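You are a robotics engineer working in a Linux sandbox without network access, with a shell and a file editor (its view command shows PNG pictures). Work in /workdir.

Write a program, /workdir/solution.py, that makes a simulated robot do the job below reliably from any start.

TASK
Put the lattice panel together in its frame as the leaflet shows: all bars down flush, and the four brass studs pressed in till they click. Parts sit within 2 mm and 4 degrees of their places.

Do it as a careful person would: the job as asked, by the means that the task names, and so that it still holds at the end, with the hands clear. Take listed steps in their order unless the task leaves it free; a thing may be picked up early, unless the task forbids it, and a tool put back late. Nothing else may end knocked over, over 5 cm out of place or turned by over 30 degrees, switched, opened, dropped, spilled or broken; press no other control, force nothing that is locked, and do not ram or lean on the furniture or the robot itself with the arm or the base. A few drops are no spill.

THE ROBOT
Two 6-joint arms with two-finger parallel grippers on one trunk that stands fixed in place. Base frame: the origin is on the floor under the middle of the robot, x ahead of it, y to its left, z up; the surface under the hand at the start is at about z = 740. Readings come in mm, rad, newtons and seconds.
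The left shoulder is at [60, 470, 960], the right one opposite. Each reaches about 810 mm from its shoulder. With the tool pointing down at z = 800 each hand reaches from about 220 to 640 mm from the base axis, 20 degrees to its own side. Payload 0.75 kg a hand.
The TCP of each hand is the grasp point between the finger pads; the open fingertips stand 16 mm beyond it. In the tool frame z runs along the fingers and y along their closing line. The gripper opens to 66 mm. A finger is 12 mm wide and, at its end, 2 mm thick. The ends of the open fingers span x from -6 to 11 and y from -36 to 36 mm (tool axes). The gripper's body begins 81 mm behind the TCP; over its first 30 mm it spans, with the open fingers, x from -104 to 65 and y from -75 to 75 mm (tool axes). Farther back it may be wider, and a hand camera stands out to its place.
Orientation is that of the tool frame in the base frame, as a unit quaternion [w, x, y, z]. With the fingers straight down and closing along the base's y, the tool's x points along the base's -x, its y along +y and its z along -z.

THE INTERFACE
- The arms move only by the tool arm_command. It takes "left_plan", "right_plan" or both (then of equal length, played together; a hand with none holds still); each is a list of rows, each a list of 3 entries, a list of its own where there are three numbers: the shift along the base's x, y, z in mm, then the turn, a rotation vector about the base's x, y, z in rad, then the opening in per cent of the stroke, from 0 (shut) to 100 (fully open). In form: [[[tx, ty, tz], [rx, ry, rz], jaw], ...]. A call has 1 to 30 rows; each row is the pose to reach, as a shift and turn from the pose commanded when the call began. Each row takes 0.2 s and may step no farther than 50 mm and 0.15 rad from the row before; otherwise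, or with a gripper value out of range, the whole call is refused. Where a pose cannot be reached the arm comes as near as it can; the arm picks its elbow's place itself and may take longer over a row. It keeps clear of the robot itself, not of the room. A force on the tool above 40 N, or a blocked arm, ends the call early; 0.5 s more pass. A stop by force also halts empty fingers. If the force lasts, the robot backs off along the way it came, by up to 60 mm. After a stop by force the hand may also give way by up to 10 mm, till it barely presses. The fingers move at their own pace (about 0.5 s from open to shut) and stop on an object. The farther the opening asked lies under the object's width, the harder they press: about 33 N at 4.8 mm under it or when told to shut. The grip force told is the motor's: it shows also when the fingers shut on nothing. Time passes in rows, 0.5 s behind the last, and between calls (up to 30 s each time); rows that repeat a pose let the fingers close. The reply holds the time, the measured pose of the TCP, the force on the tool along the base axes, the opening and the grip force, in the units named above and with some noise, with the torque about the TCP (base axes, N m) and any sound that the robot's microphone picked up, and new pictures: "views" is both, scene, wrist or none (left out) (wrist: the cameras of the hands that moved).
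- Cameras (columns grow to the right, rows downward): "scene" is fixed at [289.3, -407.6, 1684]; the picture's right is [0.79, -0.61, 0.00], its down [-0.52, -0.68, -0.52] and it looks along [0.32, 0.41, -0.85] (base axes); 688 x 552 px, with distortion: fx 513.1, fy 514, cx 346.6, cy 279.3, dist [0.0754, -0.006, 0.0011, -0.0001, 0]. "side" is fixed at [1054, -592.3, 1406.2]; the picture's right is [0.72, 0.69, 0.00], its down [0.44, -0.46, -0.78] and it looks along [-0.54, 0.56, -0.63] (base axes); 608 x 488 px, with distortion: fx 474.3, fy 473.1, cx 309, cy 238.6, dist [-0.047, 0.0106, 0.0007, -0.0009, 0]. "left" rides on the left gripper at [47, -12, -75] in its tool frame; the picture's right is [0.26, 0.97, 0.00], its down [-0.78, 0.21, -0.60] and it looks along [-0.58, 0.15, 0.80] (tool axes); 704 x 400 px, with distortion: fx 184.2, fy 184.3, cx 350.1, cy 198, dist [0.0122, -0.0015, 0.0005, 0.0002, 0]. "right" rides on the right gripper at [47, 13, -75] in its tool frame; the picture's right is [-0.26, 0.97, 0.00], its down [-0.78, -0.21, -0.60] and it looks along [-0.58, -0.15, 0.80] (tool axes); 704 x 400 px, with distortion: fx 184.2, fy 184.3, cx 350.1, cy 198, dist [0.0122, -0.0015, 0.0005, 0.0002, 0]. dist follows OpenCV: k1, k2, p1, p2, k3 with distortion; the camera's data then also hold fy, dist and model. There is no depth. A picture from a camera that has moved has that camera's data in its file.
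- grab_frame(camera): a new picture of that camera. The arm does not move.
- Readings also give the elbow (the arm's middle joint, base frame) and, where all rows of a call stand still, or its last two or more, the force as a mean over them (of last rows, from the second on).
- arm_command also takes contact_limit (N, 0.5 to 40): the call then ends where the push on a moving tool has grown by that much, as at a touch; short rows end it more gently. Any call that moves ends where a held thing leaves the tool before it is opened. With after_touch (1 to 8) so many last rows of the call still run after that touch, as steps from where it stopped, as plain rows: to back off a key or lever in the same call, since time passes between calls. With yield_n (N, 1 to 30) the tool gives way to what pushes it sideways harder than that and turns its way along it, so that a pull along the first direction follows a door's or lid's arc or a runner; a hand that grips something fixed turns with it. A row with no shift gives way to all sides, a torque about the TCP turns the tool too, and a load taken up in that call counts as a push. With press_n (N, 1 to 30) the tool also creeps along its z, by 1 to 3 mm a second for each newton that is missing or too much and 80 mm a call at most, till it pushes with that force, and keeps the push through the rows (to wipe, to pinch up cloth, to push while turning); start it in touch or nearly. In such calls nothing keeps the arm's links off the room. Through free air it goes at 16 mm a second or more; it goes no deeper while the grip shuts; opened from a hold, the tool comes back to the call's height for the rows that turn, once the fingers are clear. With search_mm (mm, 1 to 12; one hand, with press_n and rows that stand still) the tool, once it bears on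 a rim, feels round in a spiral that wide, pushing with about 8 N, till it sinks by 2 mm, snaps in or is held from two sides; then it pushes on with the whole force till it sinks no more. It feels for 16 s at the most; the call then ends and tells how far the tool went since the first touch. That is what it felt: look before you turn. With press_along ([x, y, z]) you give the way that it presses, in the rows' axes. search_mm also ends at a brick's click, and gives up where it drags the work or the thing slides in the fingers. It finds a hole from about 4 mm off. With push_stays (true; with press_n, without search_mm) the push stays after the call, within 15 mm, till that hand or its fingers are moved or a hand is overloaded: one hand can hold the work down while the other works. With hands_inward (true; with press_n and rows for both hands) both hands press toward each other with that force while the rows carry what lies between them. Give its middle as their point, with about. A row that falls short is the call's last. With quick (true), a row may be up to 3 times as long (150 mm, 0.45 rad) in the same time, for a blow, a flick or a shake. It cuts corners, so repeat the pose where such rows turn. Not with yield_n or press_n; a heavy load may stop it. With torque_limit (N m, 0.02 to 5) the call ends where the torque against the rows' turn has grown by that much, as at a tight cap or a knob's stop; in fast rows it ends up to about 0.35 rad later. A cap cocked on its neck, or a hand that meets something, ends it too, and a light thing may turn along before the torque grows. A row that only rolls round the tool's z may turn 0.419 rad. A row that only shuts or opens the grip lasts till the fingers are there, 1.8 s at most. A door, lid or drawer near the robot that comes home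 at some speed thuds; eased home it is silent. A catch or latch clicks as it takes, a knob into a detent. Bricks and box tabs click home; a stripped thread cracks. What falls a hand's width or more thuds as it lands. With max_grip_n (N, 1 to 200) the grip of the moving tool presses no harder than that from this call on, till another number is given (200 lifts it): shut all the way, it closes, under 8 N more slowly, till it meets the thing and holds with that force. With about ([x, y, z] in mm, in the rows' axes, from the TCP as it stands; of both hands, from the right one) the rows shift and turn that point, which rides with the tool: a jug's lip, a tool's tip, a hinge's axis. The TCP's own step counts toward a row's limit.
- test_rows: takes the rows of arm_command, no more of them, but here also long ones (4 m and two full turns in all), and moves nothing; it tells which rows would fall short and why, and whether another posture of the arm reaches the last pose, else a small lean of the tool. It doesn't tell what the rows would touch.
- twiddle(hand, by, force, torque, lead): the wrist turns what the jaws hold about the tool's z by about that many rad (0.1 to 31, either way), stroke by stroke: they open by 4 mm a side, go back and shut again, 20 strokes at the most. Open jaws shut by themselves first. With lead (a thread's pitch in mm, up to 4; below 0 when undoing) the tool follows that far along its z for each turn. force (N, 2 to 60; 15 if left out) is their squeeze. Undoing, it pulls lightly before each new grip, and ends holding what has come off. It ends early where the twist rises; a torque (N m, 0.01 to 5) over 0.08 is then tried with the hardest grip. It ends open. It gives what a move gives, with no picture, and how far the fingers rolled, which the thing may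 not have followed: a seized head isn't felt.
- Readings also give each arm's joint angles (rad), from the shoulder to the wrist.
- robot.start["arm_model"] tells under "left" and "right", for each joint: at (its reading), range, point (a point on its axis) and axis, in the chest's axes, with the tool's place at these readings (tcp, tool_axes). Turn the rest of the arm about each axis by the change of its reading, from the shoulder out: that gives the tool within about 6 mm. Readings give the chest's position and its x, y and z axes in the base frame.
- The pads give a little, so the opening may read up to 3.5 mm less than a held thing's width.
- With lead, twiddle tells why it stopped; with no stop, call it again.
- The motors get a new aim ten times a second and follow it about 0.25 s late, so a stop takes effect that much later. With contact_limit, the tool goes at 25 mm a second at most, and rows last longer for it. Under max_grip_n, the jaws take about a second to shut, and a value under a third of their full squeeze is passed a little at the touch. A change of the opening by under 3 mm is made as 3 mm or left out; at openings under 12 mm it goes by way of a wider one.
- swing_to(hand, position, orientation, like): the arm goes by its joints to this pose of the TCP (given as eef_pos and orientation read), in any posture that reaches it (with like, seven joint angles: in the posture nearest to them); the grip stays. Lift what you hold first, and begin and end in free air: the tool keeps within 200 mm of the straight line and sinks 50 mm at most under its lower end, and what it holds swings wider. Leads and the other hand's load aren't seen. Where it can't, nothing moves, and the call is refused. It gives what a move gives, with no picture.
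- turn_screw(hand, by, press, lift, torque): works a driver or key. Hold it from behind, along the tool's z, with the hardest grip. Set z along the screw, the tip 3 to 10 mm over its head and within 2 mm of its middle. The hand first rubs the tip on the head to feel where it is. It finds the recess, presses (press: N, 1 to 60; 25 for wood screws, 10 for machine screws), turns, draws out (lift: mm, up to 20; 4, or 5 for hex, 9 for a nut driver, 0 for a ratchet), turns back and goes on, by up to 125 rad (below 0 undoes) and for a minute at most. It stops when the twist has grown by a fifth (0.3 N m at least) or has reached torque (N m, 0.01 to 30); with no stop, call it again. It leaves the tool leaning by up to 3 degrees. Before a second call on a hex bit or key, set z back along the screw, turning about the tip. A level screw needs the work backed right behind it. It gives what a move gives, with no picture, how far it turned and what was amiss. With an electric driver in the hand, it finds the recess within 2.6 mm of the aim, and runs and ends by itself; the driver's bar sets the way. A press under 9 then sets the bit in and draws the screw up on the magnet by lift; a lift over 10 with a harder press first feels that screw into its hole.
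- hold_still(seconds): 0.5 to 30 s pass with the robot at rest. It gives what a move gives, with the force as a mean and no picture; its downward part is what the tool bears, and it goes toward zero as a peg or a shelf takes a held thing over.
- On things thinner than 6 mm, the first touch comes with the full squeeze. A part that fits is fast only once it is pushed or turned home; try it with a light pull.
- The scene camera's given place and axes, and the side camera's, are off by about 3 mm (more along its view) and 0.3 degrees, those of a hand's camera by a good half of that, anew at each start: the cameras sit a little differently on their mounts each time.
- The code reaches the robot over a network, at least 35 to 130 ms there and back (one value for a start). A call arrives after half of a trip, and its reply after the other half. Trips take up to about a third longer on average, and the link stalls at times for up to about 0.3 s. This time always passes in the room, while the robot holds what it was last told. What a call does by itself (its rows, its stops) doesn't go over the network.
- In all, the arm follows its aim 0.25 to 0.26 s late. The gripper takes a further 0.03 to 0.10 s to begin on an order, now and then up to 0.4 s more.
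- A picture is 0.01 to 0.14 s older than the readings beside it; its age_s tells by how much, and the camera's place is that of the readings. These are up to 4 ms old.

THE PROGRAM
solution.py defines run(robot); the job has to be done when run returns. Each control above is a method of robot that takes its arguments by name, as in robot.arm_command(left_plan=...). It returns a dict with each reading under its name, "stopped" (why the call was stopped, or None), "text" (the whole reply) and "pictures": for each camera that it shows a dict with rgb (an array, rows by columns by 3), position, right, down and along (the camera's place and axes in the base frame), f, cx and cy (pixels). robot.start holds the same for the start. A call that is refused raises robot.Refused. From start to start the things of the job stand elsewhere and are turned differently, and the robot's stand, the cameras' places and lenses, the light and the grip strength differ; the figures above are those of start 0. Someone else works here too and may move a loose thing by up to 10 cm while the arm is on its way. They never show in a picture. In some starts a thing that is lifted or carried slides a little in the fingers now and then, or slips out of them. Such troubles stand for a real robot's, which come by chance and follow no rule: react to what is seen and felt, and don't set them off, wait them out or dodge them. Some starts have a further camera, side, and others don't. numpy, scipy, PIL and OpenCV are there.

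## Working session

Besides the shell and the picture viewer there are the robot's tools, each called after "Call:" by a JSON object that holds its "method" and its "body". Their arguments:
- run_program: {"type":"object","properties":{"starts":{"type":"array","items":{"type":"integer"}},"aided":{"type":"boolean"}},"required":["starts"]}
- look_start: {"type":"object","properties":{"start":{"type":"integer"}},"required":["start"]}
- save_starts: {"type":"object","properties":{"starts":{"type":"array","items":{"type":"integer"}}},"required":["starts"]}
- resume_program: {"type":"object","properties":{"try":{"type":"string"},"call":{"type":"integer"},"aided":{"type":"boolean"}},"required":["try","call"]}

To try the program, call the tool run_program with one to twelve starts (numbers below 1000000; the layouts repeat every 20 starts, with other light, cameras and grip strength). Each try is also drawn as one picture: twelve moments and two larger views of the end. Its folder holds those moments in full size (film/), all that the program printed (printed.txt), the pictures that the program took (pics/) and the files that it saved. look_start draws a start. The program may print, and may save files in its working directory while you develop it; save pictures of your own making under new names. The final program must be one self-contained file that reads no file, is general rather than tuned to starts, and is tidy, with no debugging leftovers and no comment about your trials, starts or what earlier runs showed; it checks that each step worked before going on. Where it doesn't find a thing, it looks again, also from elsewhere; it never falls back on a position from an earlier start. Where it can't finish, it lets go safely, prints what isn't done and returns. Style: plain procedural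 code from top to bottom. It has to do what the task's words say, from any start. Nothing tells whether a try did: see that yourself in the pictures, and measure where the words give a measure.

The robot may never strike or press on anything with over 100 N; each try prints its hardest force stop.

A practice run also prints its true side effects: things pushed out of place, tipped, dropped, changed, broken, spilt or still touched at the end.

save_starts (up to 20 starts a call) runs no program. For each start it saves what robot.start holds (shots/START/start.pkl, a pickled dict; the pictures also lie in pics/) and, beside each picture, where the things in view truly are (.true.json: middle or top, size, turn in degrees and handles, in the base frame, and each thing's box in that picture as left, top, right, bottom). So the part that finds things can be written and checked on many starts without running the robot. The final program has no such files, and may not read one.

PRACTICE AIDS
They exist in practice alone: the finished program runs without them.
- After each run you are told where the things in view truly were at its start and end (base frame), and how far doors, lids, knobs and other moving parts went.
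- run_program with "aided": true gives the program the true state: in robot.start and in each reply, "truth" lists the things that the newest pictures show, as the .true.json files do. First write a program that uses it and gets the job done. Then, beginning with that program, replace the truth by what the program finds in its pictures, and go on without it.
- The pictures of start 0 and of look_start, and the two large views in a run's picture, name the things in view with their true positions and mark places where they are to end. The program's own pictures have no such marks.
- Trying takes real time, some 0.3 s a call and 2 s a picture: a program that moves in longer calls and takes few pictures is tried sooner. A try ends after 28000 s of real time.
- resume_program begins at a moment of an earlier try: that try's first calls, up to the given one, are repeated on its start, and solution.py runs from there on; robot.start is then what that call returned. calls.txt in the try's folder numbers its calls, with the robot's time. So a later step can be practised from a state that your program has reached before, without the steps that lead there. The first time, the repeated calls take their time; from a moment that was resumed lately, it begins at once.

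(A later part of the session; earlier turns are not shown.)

View /workdir/pics/h104.png

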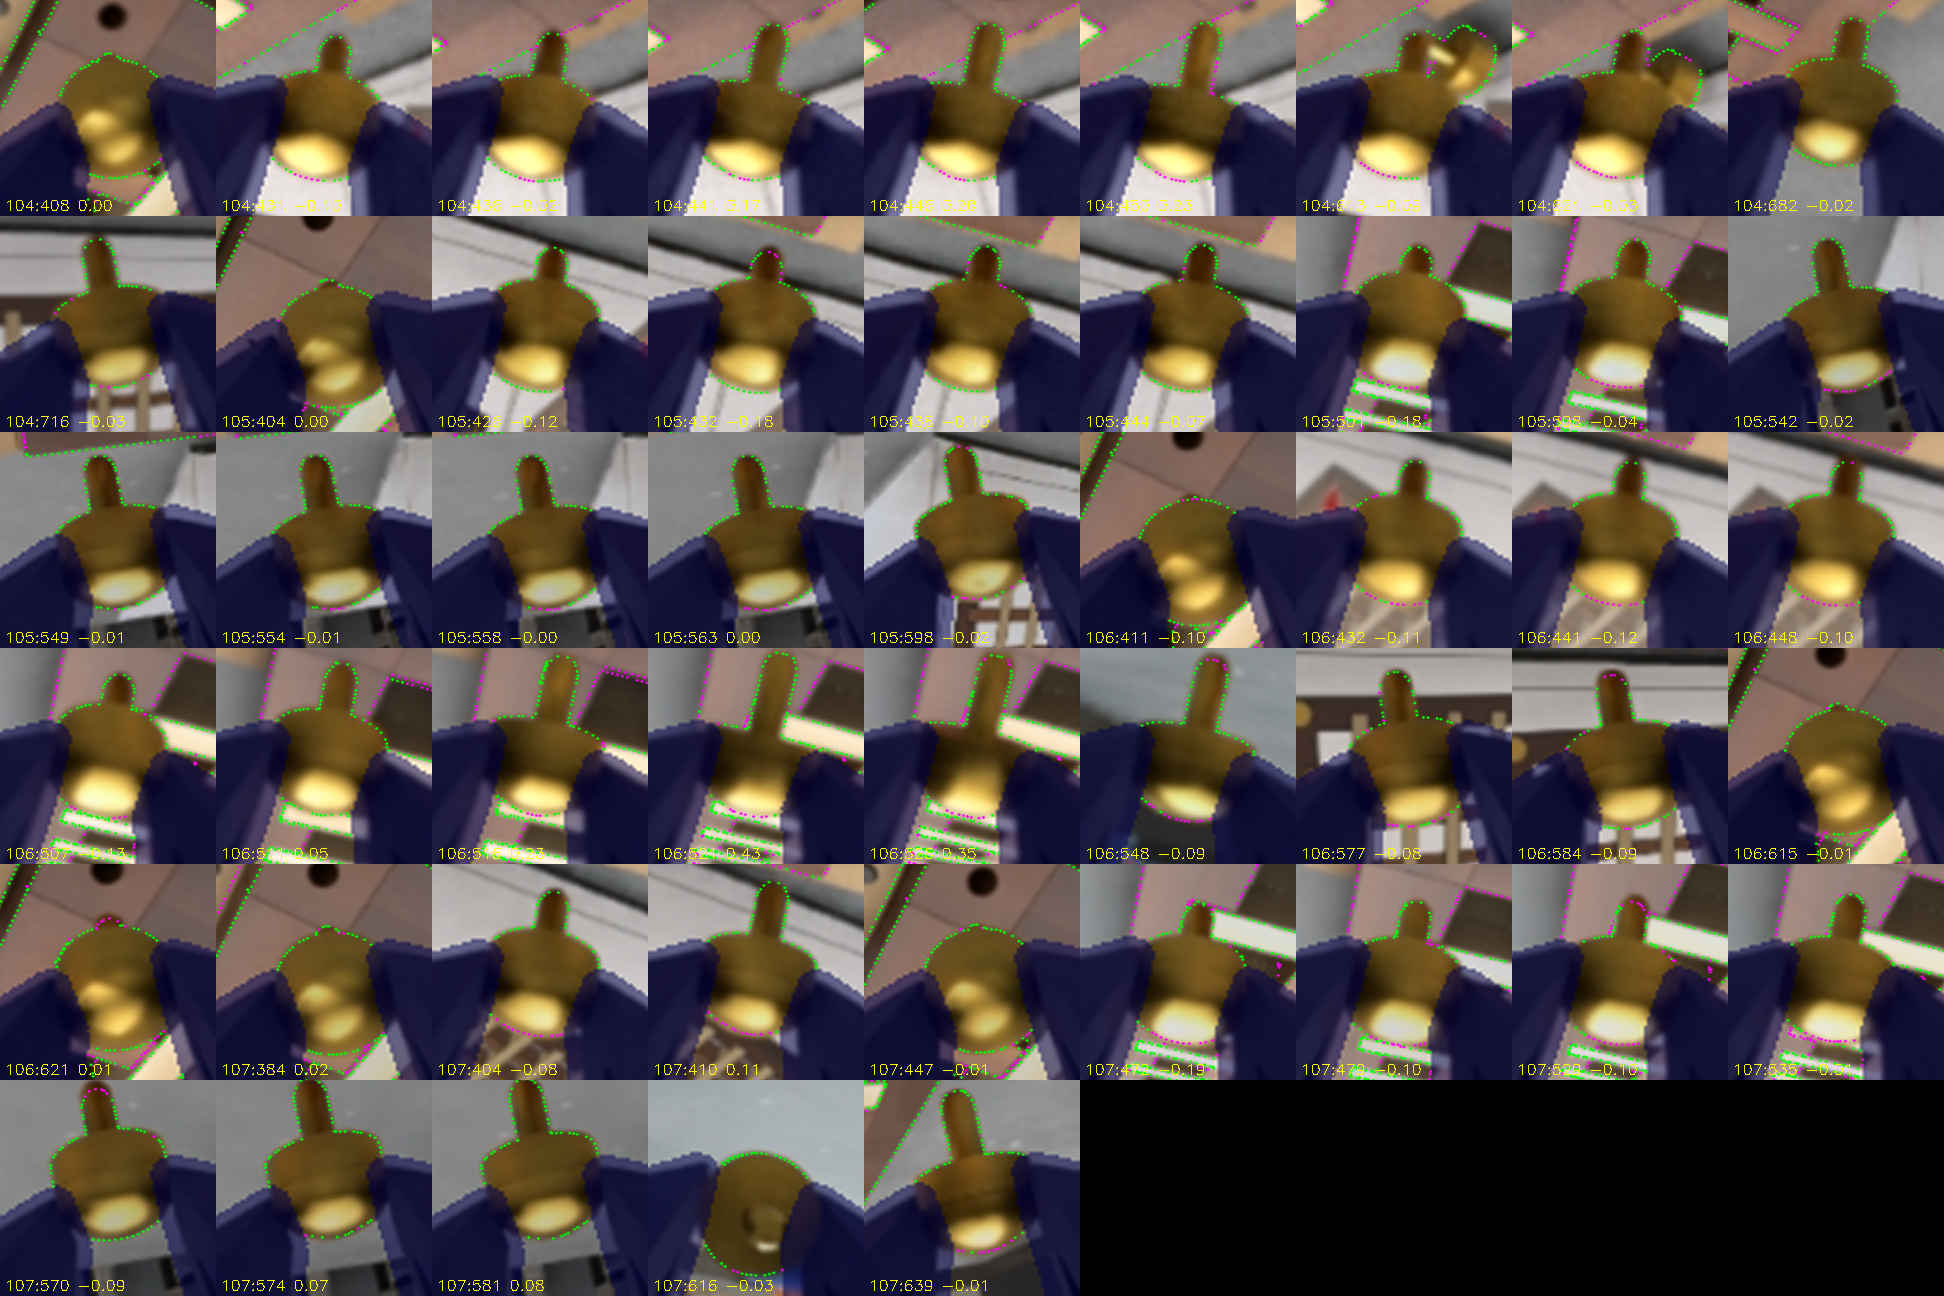

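```bash
cd /workdir; for s in 104 105 108 111 115; do echo "== $s"; awk '/^TAKE/{buf=""} {buf=buf"\n"$0} /lowered|LOWER FAILED/{if(buf~/AGAIN|LOWER FAILED/ && buf!~/stud/ && buf~/moved/) print buf; buf=""}' runs/026_start$s/trace.txt | grep -v "^$" | sed 's/ F \[.*//' | cut -c1-190 | grep -v settle; done
```

```text
== 104
TAKE call 192 t 352 short [563.  412.9 752. ] left k=2 L=10 w=14 head -82 lean 10 roll 0 strain 0.3
  look 194 l m0.76/846 shift 0.4 3 | m0.98/217 x 0.3 y [0.3 1.4] z [0. 0.]
  took True 13.0 
  TO [579.9  72.8] roll 0 head -0 lean 10 roll 0 True strain 0.1
  look 202 l m0.79/1682 shift 1.1 3 held m0.17/75 grip p [ 0.5  0.9 -1.2] r [ 5. -0. -1.] | m0.17/75 x 1.8 y [ 0.5 -0.3] z [35.5 36.1]
  refit m0.58/71 x 4.3 y [0.3 0.1] z [10.3 46. ]
  moved True x -3.4 y [0.7 0.8] z [47.6 11.3]
  moved True x 0.6 y [-0.1  1.5] z [44.4  9.5]
  moved True x 0.8 y [-0.7  1.7] z [13.1 13. ]
  moved True x 0.4 y [1.5 1.2] z [13.5 13.1]
  look 208 l m0.76/1411 shift 0.6 1 held m0.31/62 grip p [0.7 1.4 4.9] r [  19. -159.   -0.] | m0.31/62 x 1.1 y [1.7 0.6] z [13.4 12.8]
  refit m0.74/61 x 1.7 y [0.5 1.1] z [30.7 10.2]
  DIP AGAIN -0.024
  moved True x -2.5 y [1.4 0.8] z [43.8  9.1]
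  moved True x 1.4 y [-1.3  1.3] z [41.2  8.3]
  moved True x 2.7 y [-0.9  1.6] z [ 8.4 10. ]
  moved True x 2.4 y [-0.1  0.8] z [9.3 9.5]
  look 215 l m0.79/1417 shift 0.3 2 held m0.60/60 grip p [-0.5  0.1  4.2] r [  0. -50.   1.] | m0.60/60 x 2.3 y [0.5 0.1] z [12.4  8.6]
  refit m0.77/56 x 1.2 y [0.2 0.5] z [16.4  7.2]
  DIP AGAIN 0.028
  moved True x -2.0 y [0.4 0.5] z [43.1  7.3]
  moved True x 2.4 y [-1.4  1.1] z [40.1  7.3]
  moved True x 2.0 y [-1.6  1.1] z [2.6 4.4]
  moved True x 1.6 y [-0.9  0.2] z [2.1 1.8]
  look 224 l m0.81/1411 shift 0.7 1 held m0.88/49 grip p [1.  0.2 2.4] r [  0. -23.   0.] | m0.88/49 x 0.1 y [-0.5 -0.2] z [1.4 0.5]
  refit m0.96/49 x -0.2 y [-0.2 -0.2] z [3.5 0.1]
  lowered True call 227
SET ASIDE
  TO [ 468.8 -101.1] roll 0 head -30 lean 40 roll 0 False strain 0.7
  look 468 l m0.83/1672 shift 1.0 4 held m0.58/26 grip p [ 7.  -0.2 -3.4] r [  -0. -134.   -0.] | m0.58/26 x -0.0 y [1.3 1.3] z [37.7 37.7]
  moved True x 0.2 y [-1.6 -1.6] z [12.2 12.2]
  look 474 l m0.82/1665 shift 0.2 2 held m0.57/28 grip p [ 6.8 -0.2 -2.8] r [   0. -140.   -0.] | m0.57/28 x -1.1 y [2.6 2.6] z [29.2 29.2]
  moved True x -1.9 y [-2.6 -2.6] z [12.8 12.8]
  look 478 l m0.82/1658 shift 0.5 1 held m0.52/27 grip p [ 6.5 -0.1 -2. ] r [   0. -143.   -0.] | m0.52/27 x 1.2 y [2.6 2.6] z [29.2 29.2]
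  moved True x -0.4 y [-1.8 -1.8] z [12.6 12.6]
  look 482 l m0.82/1676 shift 0.4 2 held m0.52/27 grip p [ 6.3 -0.1 -1.4] r [   0. -146.   -0.] | m0.52/27 x -1.2 y [0.2 0.2] z [30. 30.]
  moved True x -0.9 y [-1.9 -1.9] z [12.8 12.8]
  look 488 l m0.82/1688 shift 0.6 2 held m0.56/27 grip p [ 6.2 -0.1 -0.9] r [   0. -149.   -0.] | m0.56/27 x -1.0 y [-0.2 -0.2] z [32.2 32.2]
  moved True x -2.4 y [-1.6 -1.6] z [13.5 13.5]
  look 492 l m0.81/1613 shift 0.1 1 held m0.56/27 grip p [ 6.2 -0.1 -0.6] r [   0. -152.   -0.] | m0.56/27 x -1.0 y [-0.3 -0.3] z [29.7 29.7]
  moved True x -0.1 y [-2.8 -2.8] z [13.5 13.5]
  look 496 l m0.81/1644 shift 0.5 3 held m0.56/27 grip p [ 6.2 -0.  -0.4] r [   0. -153.   -0.] | m0.56/27 x 0.7 y [0.6 0.6] z [30.3 30.3]
  LOWER FAILED call 496 19.5
  TO [690.9 204.8] roll 0 head 15 lean 40 roll 0 False strain 2.8
  look 500 l m0.84/360 shift 1.2 2 held m0.56/27 grip p [ 5.8 -0.  -0.3] r [   0. -157.   -0.] | m0.56/27 x -1.2 y [2.7 2.7] z [37.5 37.5]
  moved True x -2.8 y [-3.8 -3.8] z [15.7 15.7]
  look 506 l m0.76/401 shift 0.5 2 held m0.48/29 grip p [ 4.  -0.  -0.5] r [   0. -160.   -0.] | m0.48/29 x -1.5 y [0.5 0.5] z [28.5 28.5]
  refit m0.47/30 x -1.6 y [1. 1.] z [27.5 27.5]
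  moved True x -0.2 y [-3.4 -3.4] z [13.1 13.1]
  look 512 l m0.78/346 shift 0.4 1 held m0.52/29 grip p [2.9 0.1 0.1] r [   0. -163.   -0.] | m0.52/29 x 0.2 y [0.3 0.3] z [30.6 30.6]
  moved True x -1.1 y [-2. -2.] z [13.7 13.7]
  look 516 l m0.76/390 shift 0.3 1 held m0.46/28 grip p [2.8 0.1 0.4] r [   0. -164.    0.] | m0.46/28 x 0.0 y [0.8 0.8] z [27.1 27.1]
  refit m0.44/32 x 0.4 y [-2.6 -2.6] z [23.8 23.8]
  moved True x -0.6 y [-1.4 -1.4] z [13.3 13.3]
  look 522 l m0.79/359 shift 0.5 1 held m0.54/28 grip p [2.6 0.1 0.7] r [   0. -165.    0.] | m0.54/28 x -0.5 y [0.6 0.6] z [29.8 29.8]
  moved True x -2.5 y [-2.4 -2.4] z [13.3 13.3]
  look 527 l m0.81/354 shift 0.1 0 held m0.57/28 grip p [2.5 0.1 0.9] r [  -0. -166.    0.] | m0.57/28 x 0.2 y [0.5 0.5] z [29.6 29.6]
  moved True x -1.9 y [-2.1 -2.1] z [13.4 13.4]
  look 531 l m0.79/346 shift 0.4 1 held m0.54/28 grip p [2.4 0.1 1.1] r [  -0. -167.    0.] | m0.54/28 x -0.6 y [0.1 0.1] z [29.7 29.7]
  LOWER FAILED call 531 19.2
  TO [690.9 204.8] roll 0 head -60 lean 40 roll 0 False strain 1.5
  look 535 l m0.77/1792 shift 1.1 5 held m0.39/31 grip p [2.4 0.1 1.1] r [  -0. -167.    0.] | m0.39/31 x 1.7 y [2.3 2.3] z [37.7 37.7]
  refit m0.47/30 x 2.1 y [-3.4 -3.4] z [34.1 34.1]
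  moved True x 0.7 y [-1.8 -1.8] z [13.1 13.1]
  look 543 l m0.76/1854 shift 0.3 1 held m0.37/30 grip p [2.4 0.1 1.1] r [  -0. -167.    0.] | m0.37/30 x -0.3 y [1.6 1.6] z [26.8 26.8]
  refit m0.52/29 x -0.1 y [-5.2 -5.2] z [23.1 23.1]
  moved True x 1.0 y [-1.4 -1.4] z [11.8 11.8]
  look 548 l m0.76/1819 shift 0.4 1 held m0.54/28 grip p [ 6.  -0.2 -5.3] r [   0. -210.   -0.] | m0.54/28 x -0.6 y [0.2 0.2] z [29.5 29.5]
  moved True x 3.3 y [-0.8 -0.8] z [10.6 10.6]
  look 552 l m0.77/1883 shift 0.4 1 held m0.50/28 grip p [ 5.8 -0.2 -4.7] r [   0. -211.   -0.] | m0.50/28 x 0.1 y [0.6 0.6] z [31.6 31.6]
  moved True x 1.2 y [-0.4 -0.4] z [11.5 11.5]
  look 556 l m0.76/1813 shift 0.2 1 held m0.46/28 grip p [ 5.5 -0.1 -4.2] r [   0. -212.   -0.] | m0.46/28 x -0.2 y [0.8 0.8] z [28.1 28.1]
  refit m0.59/32 x 0.4 y [-4.1 -4.1] z [26.5 26.5]
  moved True x 1.0 y [-1.2 -1.2] z [11.2 11.2]
  look 562 l m0.76/1803 shift 0.2 1 held m0.50/28 grip p [ 5.5 -0.1 -3.9] r [   0. -212.   -0.] | m0.50/28 x 0.6 y [-0.3 -0.3] z [29.4 29.4]
  moved True x 3.2 y [-3.2 -3.2] z [11.8 11.8]
  look 571 l m0.76/1806 shift 0.2 2 held m0.46/28 grip p [ 5.3 -0.1 -3.7] r [   0. -212.   -0.] | m0.46/28 x -0.1 y [-0.7 -0.7] z [28.7 28.7]
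  refit m0.57/30 x 0.3 y [-3.8 -3.8] z [27.7 27.7]
  LOWER FAILED call 571 19.2
== 105
TAKE call 299 t 540 short [391.9  92.3 752. ] right k=-2 L=25 w=14 head 90 lean 25 roll 0 strain 0.1
  look 301 r m0.86/1454 shift 1.4 1 | m0.81/227 x -2.2 y [ 0.4 -0.1] z [0. 0.]
  took True 13.2 
  TO [571.  -20.7] roll 0 head 0 lean 25 roll 0 True strain 1.7
  look 309 r m0.78/1815 shift 1.3 5 held m0.47/58 grip p [ 1.  -0.7  1. ] r [ 1. -1.  0.] | m0.47/58 x 2.0 y [-2.1 -2.3] z [35.  34.3]
  refit m0.55/53 x 3.6 y [-2.7 -4.3] z [33.2 29.4]
  moved True x 2.9 y [0.4 1. ] z [ 6.7 42.5]
  moved True x -1.3 y [ 0.6 -1.3] z [ 6.4 40.1]
  moved True x -0.4 y [ 1.  -1.3] z [10.2  9.3]
  moved True x 1.3 y [2.6 1.3] z [ 9.6 11.8]
  look 316 r m0.76/1524 shift 2.5 2 held m0.62/45 grip p [-0.4  0.3  1.3] r [-1. 21. -1.] | m0.62/45 x -1.8 y [ 0.1 -1.4] z [ 8.5 15.5]
  refit m0.80/44 x 0.2 y [ 0.3 -1. ] z [ 6.7 25. ]
  DIP AGAIN -0.024
  moved True x 3.1 y [-0.  -0.2] z [ 5.9 41.3]
  moved True x -1.5 y [ 0.3 -2.3] z [ 5.6 38.7]
  moved True x -1.8 y [ 0.5 -1.1] z [ 1.2 -0.3]
  moved True x -1.6 y [-0.3 -0.8] z [0.3 0. ]
  look 324 r m0.75/1489 shift 1.7 2 held m0.94/32 grip p [ 0.9 -0.  -0.2] r [ 1. 69.  0.] | m0.94/32 x 0.2 y [-0.4 -1.1] z [-0.2 -1.4]
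  refit m0.94/32 x 0.2 y [-0.4 -1.1] z [-0.3 -1.7]
  lowered True call 327
== 108
TAKE call 135 t 256 long [390.4 -61.6 752. ] left k=2 L=35 w=28 head -0 lean 35 roll 0 strain 0.3
  look 137 l m0.88/1354 shift 0.7 1 | m0.93/456 x -0.2 y [-0.8 -2.3] z [0. 0.]
  took True 26.3 
  TO [633.   36.9] roll 0 head -0 lean 35 roll 0 True strain 0.4
  look 146 l m0.93/1172 shift 0.2 2 held m0.90/356 grip p [0.7 0.1 1. ] r [ 1. 18. -3.] | m0.90/356 x 0.6 y [ 2.5 -0.7] z [36.9 38.5]
  moved True x 3.2 y [-3.6 -1.2] z [ 7.8 26.4]
  moved True x -12.8 y [6.1 4.5] z [10.8 25.5]
  moved True x -12.4 y [5.5 5. ] z [9.1 2.7]
  moved True x -12.0 y [4.9 3.3] z [7.9 2.9]
  look 152 l m0.68/1288 shift 1.0 5 held m0.41/340 grip p [0.7 0.1 1. ] r [ 1. 18. -3.] | m0.41/340 x -12.4 y [4.9 4. ] z [8.5 2.8]
  refit m0.30/351 x -12.0 y [8.5 8.5] z [10.8  4.5]
  DIP AGAIN -0.024
  moved True x 3.6 y [-1.5 -1.3] z [ 7.8 29.8]
  moved True x -0.7 y [-2.3  0. ] z [ 8.3 26.7]
  moved True x -0.2 y [-3.  -0.2] z [8.9 5.3]
  moved True x -0.2 y [-3.7 -0.2] z [5.8 3.4]
  look 161 l m0.82/1206 shift 0.2 0 held m0.76/345 grip p [ 0.3 -0.2  1.7] r [-13.  52.  18.] | m0.76/345 x -0.2 y [-5.8  0.3] z [11.6  2.1]
  refit m0.79/348 x -0.2 y [-5.7  0. ] z [12.   1.7]
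  DIP AGAIN 0.028
  moved True x 2.8 y [-0.4 -0.6] z [ 6.5 28.5]
  moved True x -0.7 y [-2.4 -0.5] z [ 7.8 25.6]
  moved True x -0.5 y [-2.5  1. ] z [9.6 5.1]
  moved True x -0.5 y [-1.8 -0.3] z [ 1.8 -0.3]
  look 171 l m0.87/1240 shift 0.2 1 held m0.97/350 grip p [-0.  -0.1  1.7] r [-9. 70. 10.] | m0.97/350 x -0.4 y [-0.9 -0.1] z [-0.5  0.7]
  refit m0.98/351 x -0.4 y [-0.7 -0.4] z [-0.1  0.3]
  lowered True call 174
== 111
TAKE call 175 t 314 short [605.7 360.  752. ] left k=2 L=25 w=14 head -88 lean 25 roll 0 strain 0.3
  look 177 l m0.80/1050 shift 0.6 0 | m0.83/209 x 0.3 y [-0.3  0.8] z [0. 0.]
  took True 13.1 
  TO [566.   15.8] roll 0 head 0 lean 25 roll 0 True strain 2.3
  look 190 l m0.83/1684 shift 1.0 1 held m0.54/56 grip p [0.9 0.1 1.1] r [-0. -1.  0.] | m0.54/56 x 1.0 y [-0.7 -2. ] z [36.2 36.8]
  moved True x -2.4 y [0.9 0.8] z [42.1  6. ]
  moved True x 0.7 y [-2.2  0.3] z [39.4  5.8]
  moved True x 0.3 y [-1.8  0.8] z [3.4 4.9]
  moved True x 0.1 y [0.2 0.8] z [5.2 4.3]
  look 197 l m0.83/1391 shift 0.4 1 held m0.92/37 grip p [0.6 0.1 1.5] r [ 1. 30.  2.] | m0.92/37 x 0.3 y [-0.5  0.4] z [11.8  3.7]
  refit m0.97/37 x 0.1 y [-0.6  0.4] z [12.7  3.6]
  DIP AGAIN -0.024
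  moved True x -1.6 y [ 0.3 -0.3] z [41.8  6.2]
  moved True x 0.8 y [-2.2  0.1] z [39.6  6.1]
  moved True x 0.7 y [-2.4 -0.1] z [1.3 2.9]
  moved True x 0.2 y [-1.2 -0.2] z [0.4 1.1]
  look 205 l m0.79/1410 shift 0.5 1 held m0.94/36 grip p [0.9 0.  1.4] r [-0. 32. -0.] | m0.94/36 x -0.0 y [-0.3  0.1] z [-0.6  1. ]
  refit m0.94/36 x -0.0 y [-0.3  0.1] z [-0.7  1. ]
  lowered True call 208
== 115
TAKE call 279 t 512 short [381.  289.7 752. ] left k=-2 L=10 w=14 head 99 lean 10 roll 0 strain 0.6
  look 281 l m0.70/566 shift 0.2 1 | m0.69/207 x -0.9 y [-0.1 -0.1] z [0. 0.]
  took True 13.3 
  TO [570.1 148.5] roll 0 head -0 lean 10 roll 0 True strain 0.9
  look 290 l m0.76/1564 shift 0.5 1 held m0.29/69 grip p [0.8 0.9 0.7] r [ 1. -5.  2.] | m0.29/69 x -2.5 y [1.6 0.8] z [35.8 34.6]
  refit m0.56/81 x -10.2 y [ 0.8 -0.5] z [40.8 22.2]
  moved True x 1.7 y [-1.2 -1.8] z [10.6 46.4]
  moved True x 1.2 y [-1.6 -0.3] z [10.8 46.6]
  moved True x 1.9 y [-2.5  0.2] z [15.8 17.4]
  moved True x 2.4 y [-2.1 -0.9] z [15.8 17.6]
  look 296 l m0.73/1495 shift 0.4 2 held m0.49/80 grip p [-7.5  0.1  0.8] r [ -0. -89.  -1.] | m0.49/80 x 0.6 y [-0.8  0.8] z [12.5 13.2]
  refit m0.51/80 x -0.4 y [-0.8  1.3] z [13.5  7.8]
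  LOWER FAILED call 297 13.3
```

```bash
cd /workdir; wc -l src/*; cat src/00_head.py src/10_shapes.py src/20_vision.py
```

```text
   67 src/00_head.py
  104 src/10_shapes.py
  224 src/20_vision.py
  206 src/30_arms.py
   93 src/40_look.py
  242 src/50_plan.py
  217 src/55_find.py
  177 src/60_bars.py
   96 src/70_studs.py
   95 src/80_main.py
 1521 total
"""Assemble the lattice panel: long bars, short bars, then the four studs.

Lengths are in mm, angles in rad unless a name or comment says degrees. A pose is
a 4 x 4 matrix in the base frame.
"""
from contextlib import suppress
from itertools import product

import cv2
import numpy as np
from scipy.spatial import ConvexHull
from scipy.spatial.transform import Rotation

HANDS = ("left", "right")
X, Y, UP = np.eye(3)


# ---------------------------------------------------------------- poses

def turn(vector):
    return Rotation.from_rotvec(vector).as_matrix()


def turn_vector(matrix):
    return Rotation.from_matrix(matrix).as_rotvec()


def pose_of(position, axes=np.eye(3)):
    pose = np.eye(4)
    pose[:3, :3], pose[:3, 3] = axes, position
    return pose


def flat_pose(x, y, z, yaw):
    return pose_of([x, y, z], turn(UP * yaw))


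def inverse(pose):
    return pose_of(-pose[:3, :3].T @ pose[:3, 3], pose[:3, :3].T)


def apply(pose, points):
    return np.asarray(points, float) @ pose[:3, :3].T + pose[:3, 3]


def nudged(pose, step):
    """The pose shifted by step[:3] and turned about its own origin by step[3:]."""
    return pose_of(pose[:3, 3] + step[:3], turn(step[3:]) @ pose[:3, :3])


def raised(pose, height):
    return pose_of(pose[:3, 3] + UP * height, pose[:3, :3])


def difference(goal, pose):
    """The step that nudges pose onto goal."""
    return np.r_[goal[:3, 3] - pose[:3, 3], turn_vector(goal[:3, :3] @ pose[:3, :3].T)]


def yaw_of(pose):
    return np.arctan2(pose[1, 0], pose[0, 0])


def length(vector):
    return float(np.linalg.norm(vector))


# ---------------------------------------------------------------- the parts

TABLE_Z = 740.0
PITCH = 42.0                    # from one bar of the lattice to the next
HEIGHT, WIDTH = 24.0, 14.0      # section of a bar
NOTCH, CHAMFER = 14.4, 1.5
RAIL, TENON = 26.0, 12.0
LONG_PLACES = PITCH * (np.arange(4) - 1.5)
SHORT_PLACES = PITCH * (np.arange(6) - 2.5)
INNER = np.array([140.0, 98.0])     # half the frame's opening
HEAD_RADIUS, HEAD_HEIGHT, PIN_RADIUS, PIN_LENGTH = 10.3, 14.0, 3.0, 14.0
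STUD_TILT = 62.5                # degrees from upright of a stud that lies on its rim and its pin
PROUD = 2.0                     # how high a stud stands in its hole before it is pressed
HOLDER_HEIGHT, HOLDER_PLACES = 18.0, 52.0 * (np.arange(4) - 1.5)

# Brightness of an upturned face against the table's, and how far the colour leans to red.
LOOKS = {"table": (1.0, 0.0), "frame": (0.8, 0.3), "teak": (1.0, 0.38), "ash": (1.7, 0.2),
         "brass": (1.0, 0.65), "pine": (1.2, 0.3)}


def block(xs, ys, zs):
    return np.array([[x, y, z] for x in xs for y in ys for z in zs], float)


def tooth(x0, x1, ys, root, tip, chamfers=(CHAMFER, CHAMFER)):
    """A block between two notches; the edges of its tip that face them are chamfered."""
    back = np.sign(root - tip)
    outline = [(x0, root), (x1, root), (x0, tip + back * chamfers[0]), (x0 + chamfers[0], tip),
               (x1, tip + back * chamfers[1]), (x1 - chamfers[1], tip)]
    return np.array([[x, y, z] for x, z in outline for y in ys], float)


def teeth(places, end, ys, root, tip, end_chamfer=0.0):
    starts, stops = np.r_[-end, places + NOTCH / 2], np.r_[places - NOTCH / 2, end]
    return [tooth(a, b, ys, root, tip, (end_chamfer if a == -end else CHAMFER, end_chamfer if b == end else CHAMFER))
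            for a, b in zip(starts, stops)]


def lathe(outline, sides=20):
    angles = np.arange(sides) * 2 * np.pi / sides
    return np.array([[r * np.cos(a), r * np.sin(a), z] for r, z in outline for a in angles])


def shape_of(pieces, look, spacing=1.5):
    """A union of convex pieces: their planes for ray casting, and points along their edges."""
    planes, edges = [], []
    for corners in pieces:
        hull = ConvexHull(corners)
        planes.append(np.unique(hull.equations.round(6), axis=0))
        for i, neighbours in enumerate(hull.neighbors):
            for k, j in enumerate(neighbours):
                n, m = hull.equations[i, :3], hull.equations[j, :3]
                if i < j and n @ m < 0.9999:
                    a, b = corners[np.delete(hull.simplices[i], k)]
                    count = max(1, int(length(b - a) / spacing))
                    edges += [np.r_[a + (b - a) * (s + 0.5) / count, (b - a) / length(b - a), n, m, length(b - a) / count]
                              for s in range(count)]
    most = max(len(p) for p in planes)
    edges = np.array(edges)
    return {"planes": np.array([np.resize(p, (most, 4)) for p in planes]), "look": look,
            "low": np.array([p.min(0) for p in pieces]), "high": np.array([p.max(0) for p in pieces]),
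            "points": edges[:, :3], "tangents": edges[:, 3:6], "faces": edges[:, 6:12].reshape(-1, 2, 3),
            "spans": edges[:, 12], "lottery": np.arange(len(edges)) * 0.618034 % 1}


def frame_shape():
    """The frame's x runs along the long bars; its origin is at half its height."""
    pieces, h = [], HEIGHT / 2
    for axis, places in ((0, SHORT_PLACES), (1, LONG_PLACES)):
        along, out = INNER[axis], INNER[1 - axis]
        ends = (-along - RAIL * (axis == 0), along + RAIL * (axis == 0))
        rail = [block(ends, (out + TENON + 0.3, out + RAIL), (-h, h)), block(ends, (out, out + TENON + 0.3), (-h, 0))]
        rail += teeth(places, ends[1], (out, out + TENON + 0.3), 0, h)
        for side in (1, -1):
            pieces += [(p * [1, side, 1])[:, [axis, 1 - axis, 2]] for p in rail]
    return shape_of(pieces, "frame")


def long_bar_shape():
    ys, h = (-WIDTH / 2, WIDTH / 2), HEIGHT / 2
    return shape_of([tooth(0.3 - INNER[0], INNER[0] - 0.3, ys, 0, -h)] + teeth(SHORT_PLACES, INNER[0] + TENON, ys, 0, h), "teak")


def short_bar_shape():
    ys, h, end = (-WIDTH / 2, WIDTH / 2), HEIGHT / 2, INNER[1] + TENON
    return shape_of([block((-end, end), ys, (0, h))] + teeth(LONG_PLACES, INNER[1] - 0.3, ys, 0, -h, CHAMFER), "ash")


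def stud_shape():
    """The stud's origin is the middle of its head's underside."""
    head = lathe([(HEAD_RADIUS, 0)] + [(HEAD_RADIUS * r, HEAD_HEIGHT - 4.5 * r * r) for r in (1, 0.7, 0.25)])
    pin = lathe([(PIN_RADIUS, 0), (PIN_RADIUS, 2 - PIN_LENGTH), (PIN_RADIUS - 1, -PIN_LENGTH)])
    return shape_of([head, pin], "brass", 0.8)


SHAPES = {"frame": frame_shape(), "long": long_bar_shape(), "short": short_bar_shape(), "stud": stud_shape(),
          "holder": shape_of([block((-100, 100), (-18, 18), (-HOLDER_HEIGHT, 0))], "pine")}

# One shut finger in the tool's axes: blade, knuckle and root.
FINGER = [np.vstack([block((-4, 7), (0, 2), (17,)), block((-23, 22), (6, 26), (-52,))]),
          lathe([(12, 6), (12, 26)], 12)[:, [0, 2, 1]] + [15, 0, -47],
          block((-22, 20), (6, 25), (-50, -68, -81))]


# ---------------------------------------------------------------- cameras and model fitting

def camera_of(picture):
    axes = np.array([picture["right"], picture["down"], picture["along"]], float).T
    rgb = cv2.GaussianBlur(picture["rgb"].astype(np.float32), (0, 0), 0.6)
    total = rgb.sum(2)
    grey = (np.ptp(rgb, axis=2) < 0.12 * total) & (total > 0.6 * np.percentile(total, 60)) & (rgb.max(2) < 245)
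    table = np.median(rgb[grey], axis=0) if grey.sum() > 500 else np.full(3, 130.0)
    return {"pose": pose_of(picture["position"], Rotation.from_matrix(axes).as_matrix()),
            "focal": np.array([picture["f"], picture.get("fy", picture["f"])]),
            "centre": np.array([picture["cx"], picture["cy"]]), "dist": picture.get("dist", np.zeros(5)),
            "image": (rgb / table).astype(np.float32), "glare": 235 / table, "hidden": np.zeros(rgb.shape[:2], bool)}


def project(camera, points):
    """Pixels of points that are given in the camera's own axes."""
    depth = np.maximum(points[..., 2], 1e-3)
    x, y = np.clip(points[..., 0] / depth, -2.6, 2.6), np.clip(points[..., 1] / depth, -2.6, 2.6)
    k1, k2, p1, p2, k3 = camera["dist"]
    r2 = x * x + y * y
    radial = 1 + r2 * (k1 + r2 * (k2 + r2 * k3))
    u = x * radial + 2 * p1 * x * y + p2 * (r2 + 2 * x * x)
    v = y * radial + p1 * (r2 + 2 * y * y) + 2 * p2 * x * y
    return np.stack([u, v], -1) * camera["focal"] + camera["centre"]


def in_view(camera, pixels):
    rows, columns = camera["hidden"].shape
    u, v = pixels[..., 0].round().astype(int), pixels[..., 1].round().astype(int)
    inside = (u > 2) & (u < columns - 3) & (v > 2) & (v < rows - 3)
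    return inside & ~camera["hidden"][v.clip(0, rows - 1), u.clip(0, columns - 1)]


def hide(camera, points, margin):
    """Mark the outline of a convex thing as hiding what lies behind it."""
    points = apply(inverse(camera["pose"]), points)
    points = points[points[:, 2] > 3]
    if len(points) > 2:
        mask = np.zeros(camera["hidden"].shape, np.uint8)
        outline = cv2.convexHull(project(camera, points).round().astype(np.int32))
        cv2.fillConvexPoly(mask, outline, 1)
        cv2.polylines(mask, [outline], True, 1, 2 * margin)
        camera["hidden"] |= mask > 0


def hide_fingers(camera, tool, opening):
    for piece in FINGER:
        for side in (1, -1):
            hide(camera, apply(tool, (piece + [0, opening / 2, 0]) * [1, side, 1]), 4)


def sample(image, pixels):
    pixels = pixels.astype(np.float32)
    return cv2.remap(image, pixels[..., 0], pixels[..., 1], cv2.INTER_LINEAR, borderMode=cv2.BORDER_REPLICATE)


def tone(rgb):
    """Log brightness and (weighted) redness of colours that are relative to the table's."""
    redness = (rgb[..., 0] - rgb[..., 2]) / (rgb[..., 0] + rgb[..., 2] + 0.08)
    return np.stack([np.log(rgb.mean(-1) + 0.04), 2.5 * redness], -1)


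def cast(origin, rays, things):
    """For each ray: how far it gets, the thing it meets (-1: the table) and that face's normal."""
    far = np.where(rays[:, 2] < -1e-6, (TABLE_Z - origin[2]) / np.minimum(rays[:, 2], -1e-6), 1e6)
    met, normals = np.full(len(rays), -1), np.tile(UP, (len(rays), 1))
    for index, thing in enumerate(things):
        shape, axes = SHAPES[thing["kind"]], thing["pose"][:3, :3]
        start, way = apply(inverse(thing["pose"]), origin), rays @ axes + 1e-9
        a, b = (shape["low"].min(0) - start) / way, (shape["high"].max(0) - start) / way
        near = np.flatnonzero(np.minimum(a, b).max(1).clip(0) < np.maximum(a, b).min(1))
        a, b = (shape["low"] - start) / way[near, None], (shape["high"] - start) / way[near, None]
        ray, piece = np.nonzero(np.minimum(a, b).max(2).clip(0) < np.maximum(a, b).min(2))
        ray, planes = near[ray], shape["planes"][piece]
        slope = np.einsum("nkj,nj->nk", planes[..., :3], way[ray]) + 1e-12
        crossing = -(planes[..., :3] @ start + planes[..., 3]) / slope
        entries = np.where(slope < 0, crossing, -np.inf)
        entry = entries.max(1)
        hit = np.flatnonzero((entry > 0) & (entry < np.where(slope > 0, crossing, np.inf).min(1)) & (entry < far[ray]))
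        hit = hit[np.argsort(-entry[hit])]
        far[ray[hit]], met[ray[hit]] = entry[hit], index
        normals[ray[hit]] = planes[hit, entries[hit].argmax(1), :3] @ axes.T
    return far, met, normals


def expected_tone(things, met, normals):
    looks = np.array([LOOKS[SHAPES[t["kind"]]["look"]] for t in things] + [LOOKS["table"]])[met]
    shade = np.where(looks[:, 1] > 0.6, 0.9, 0.42 + 0.58 * normals[:, 2].clip(0) ** 1.5)
    return np.stack([np.log(looks[:, 0] * shade + 0.04), 2.5 * looks[:, 1]], -1)


def edge_points(camera, things, gap=4.0):
    """Points on the edges that the camera should see, with the change of tone across each."""
    eye, to_camera = camera["pose"][:3, 3], inverse(camera["pose"])
    found = [np.zeros((0, 9))]
    for index, thing in enumerate(things):
        if thing.get("unsure") or thing.get("backdrop"):
            continue
        shape, placed = SHAPES[thing["kind"]], to_camera @ thing["pose"]
        points = apply(placed, shape["points"])
        facing = np.einsum("nkj,nj->nk", shape["faces"] @ placed[:3, :3].T, points) < 0
        crease = (shape["faces"][:, 0] * shape["faces"][:, 1]).sum(1) < 0.8
        keep = np.flatnonzero((points[:, 2] > 12) & ((facing[:, 0] != facing[:, 1]) | (facing[:, 0] & crease)))
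        pixels = project(camera, points[keep])
        along = project(camera, points[keep] + 0.1 * shape["tangents"][keep] @ placed[:3, :3].T) - pixels
        size = np.linalg.norm(along, axis=1) + 1e-9
        ok = in_view(camera, pixels) & (shape["lottery"][keep] * gap < 10 * size * shape["spans"][keep])
        found.append(np.c_[np.full(len(keep), index), shape["points"][keep], points[keep], along[:, ::-1] * [-1, 1] / size[:, None]][ok])
    found = np.vstack(found)
    owner, points, across = found[:, 0].astype(int), found[:, 4:7], found[:, 7:9]
    aside = np.c_[across / camera["focal"], np.zeros(len(found))] * points[:, 2:]
    rays = np.vstack([points, points - aside, points + aside]) @ camera["pose"][:3, :3].T
    far, met, normals = cast(eye, rays, things)
    tones = expected_tone(things, met, normals).reshape(3, -1, 2)
    step, met = tones[2] - tones[1], met.reshape(3, -1)
    unsure = np.array([bool(t.get("unsure")) for t in things] + [False])
    ok = (far[:len(found)] > 1 - 0.4 / np.linalg.norm(points, axis=1)) & (np.linalg.norm(step, axis=1) > 0.25)
    ok &= ((met[1] == owner) | (met[2] == owner)) & ~unsure[met[1]] & ~unsure[met[2]]
    return {"owner": owner[ok], "local": found[ok, 1:4], "across": across[ok], "step": step[ok], "tones": tones[1:, ok]}


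def edge_profiles(camera, edges, pixels, reach):
    """How well each pixel across each edge point looks like that edge, and where its steepest spot is."""
    offsets = np.arange(-reach - 3, reach + 4)
    across = edges["across"][:, None]
    line = pixels[:, None] + offsets[None, :, None] * across
    rgb = sum(sample(camera["image"], line + k * across[..., ::-1] * [-1, 1]) for k in (-1, 0, 1)) / 3
    slope = np.linalg.norm(rgb[:, 2:] - rgb[:, :-2], axis=2)
    before, here, after = slope[:, 1:-3], slope[:, 2:-2], slope[:, 3:-1]
    tones = tone(rgb)
    change = (tones[:, 5:-1] + tones[:, 4:-2] - tones[:, 2:-4] - tones[:, 1:-5]) / 2
    size = np.linalg.norm(change, axis=2) + 1e-6
    wanted = np.linalg.norm(edges["step"], axis=1)[:, None]
    agreement = np.einsum("nsj,nj->ns", change, edges["step"]) / size / wanted
    score = ((agreement - 0.3) / 0.5).clip(0, 1) * (size / (0.45 * wanted)).clip(0, 1) ** 2
    score *= (here >= before) & (here > after) & in_view(camera, line[:, 3:-3])
    exact = offsets[3:-3] + 0.5 * (after - before) / np.maximum(2 * here - before - after, 1e-6)
    return score, exact


def edge_pixels(camera, things, edges):
    poses = np.array([t["pose"] for t in things])[edges["owner"]]
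    arms = np.einsum("nij,nj->ni", poses[:, :3, :3], edges["local"])
    points = apply(inverse(camera["pose"]), arms + poses[:, :3, 3])
    return project(camera, points), points, arms


def fit(camera, things, spread, reaches=(14, 10, 7, 5, 3, 2, 2)):
    """Move the camera and the things till their edges lie on the picture's.

    spread is a 6 x k matrix whose columns are the likely errors of the camera's pose; a thing's own
    "spread" is the same for it, and a thing that is "held" rides with the camera. Each thing gets
    "seen" (edge points in view) and "match" (the share of them that the picture bears out).
    """
    movers = [camera] + things
    bases = [spread] + [t.get("spread", np.zeros((6, 0))) for t in things]
    first = np.cumsum([0] + [b.shape[1] for b in bases])
    held = np.array([bool(t.get("held")) for t in things])
    state, stiffness = np.zeros(first[-1]), np.eye(first[-1])
    for reach in reaches:
        edges = edge_points(camera, things, 4.0 if reach < 6 else 7.0)
        owner = edges["owner"]
        if len(owner) == 0:
            break
        start = edge_pixels(camera, things, edges)[0]
        score, exact = edge_profiles(camera, edges, start, reach + 1)
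        for width in np.array([0.7, 0.5, 0.35, 0.3]) * reach:
            pixels, points, arms = edge_pixels(camera, things, edges)
            misses = exact - ((pixels - start) * edges["across"]).sum(1)[:, None]
            weights = score * np.exp(-0.5 * (misses / width) ** 2)
            rows, best = np.arange(len(owner)), weights.argmax(1)
            miss, weight = misses[rows, best], weights[rows, best] / (2.0 * width) ** 2
            pull = edges["across"] * camera["focal"] / points[:, 2:]
            pull = np.c_[pull, -(pull * points[:, :2]).sum(1) / points[:, 2]] @ camera["pose"][:3, :3].T
            rays = points @ camera["pose"][:3, :3].T
            jacobian = np.zeros((len(owner), first[-1]))
            jacobian[:, :first[1]] = -(np.c_[pull, np.cross(rays, pull)] * ~held[owner, None]) @ spread
            for index in range(len(things)):
                mine = owner == index
                jacobian[mine, first[index + 1]:first[index + 2]] = np.c_[pull[mine], np.cross(arms[mine], pull[mine])] @ bases[index + 1]
            stiffness = jacobian.T @ (jacobian * weight[:, None]) + np.eye(first[-1])
            change = np.linalg.solve(stiffness, jacobian.T @ (weight * miss) - state)
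            state += change
            before = inverse(camera["pose"])
            for mover, basis, a, b in zip(movers, bases, first, first[1:]):
                if mover.get("held"):
                    mover["pose"] = camera["pose"] @ before @ mover["pose"]
                mover["pose"] = nudged(mover["pose"], basis @ change[a:b])
    covariance = np.linalg.inv(stiffness)
    good = np.zeros(0, bool) if len(owner) == 0 else (np.abs(miss) < 1.0) & (score[rows, best] > 0.3)
    for index, (mover, basis, a, b) in enumerate(zip(movers, bases, first, first[1:])):
        mine = (owner == index - 1) if index else np.ones(len(owner), bool)
        mover["seen"], mover["match"] = int(mine.sum()), good[mine].sum() / max(mine.sum(), 1)
        mover["doubt"] = basis @ covariance[a:b, a:b] @ basis.T


def best_steps(camera, things, mover, spread, count=3):
    """Nudges of the camera or of one thing, out of many within the spread, that suit the picture best."""
    edges = edge_points(camera, things, 6.0)
    mine = np.flatnonzero([mover is things[i] or (mover is camera and not things[i].get("held")) for i in edges["owner"]])
    if len(mine) < 8:
        return [np.zeros(6)]
    edges = {key: edges[key][mine[::1 + len(mine) // 260]] for key in ("owner", "local", "across", "step")}
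    _, points, arms = edge_pixels(camera, things, edges)
    axes, dice = camera["pose"][:3, :3], np.random.default_rng(0)
    levers = points @ axes.T if mover is camera else arms
    tones, wanted = tone(camera["image"]), edges["step"] / (edges["step"] ** 2).sum(1)[:, None]
    tries = dice.normal(size=(2400, spread.shape[1]))
    for blur, scatter in ((2.5, 0.3), (2.0, 0.15), (1.3, 0.07), (1.0, 0.0)):
        steps = tries @ spread.T * (-1 if mover is camera else 1)
        moved = points + (steps[:, None, :3] + np.cross(steps[:, None, 3:], levers)) @ axes
        pixels, soft = project(camera, moved), cv2.GaussianBlur(tones, (0, 0), blur)
        change = sample(soft, pixels + 1.3 * blur * edges["across"]) - sample(soft, pixels - 1.3 * blur * edges["across"])
        scores = np.where(in_view(camera, pixels), (change * wanted).sum(2).clip(-0.2, 0.6), 0.1).mean(1)
        tries = tries[np.argsort(0.002 * (tries ** 2).sum(1) - scores)]
        if scatter:
            tries = np.repeat(tries[:50], 20, axis=0) + scatter * dice.normal(size=(1000, spread.shape[1]))
    chosen = [tries[0]]
    for candidate in tries[:500]:
        if len(chosen) < count and min(length(candidate - c) for c in chosen) > 0.8:
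            chosen.append(candidate)
    return [spread @ c for c in chosen]
```

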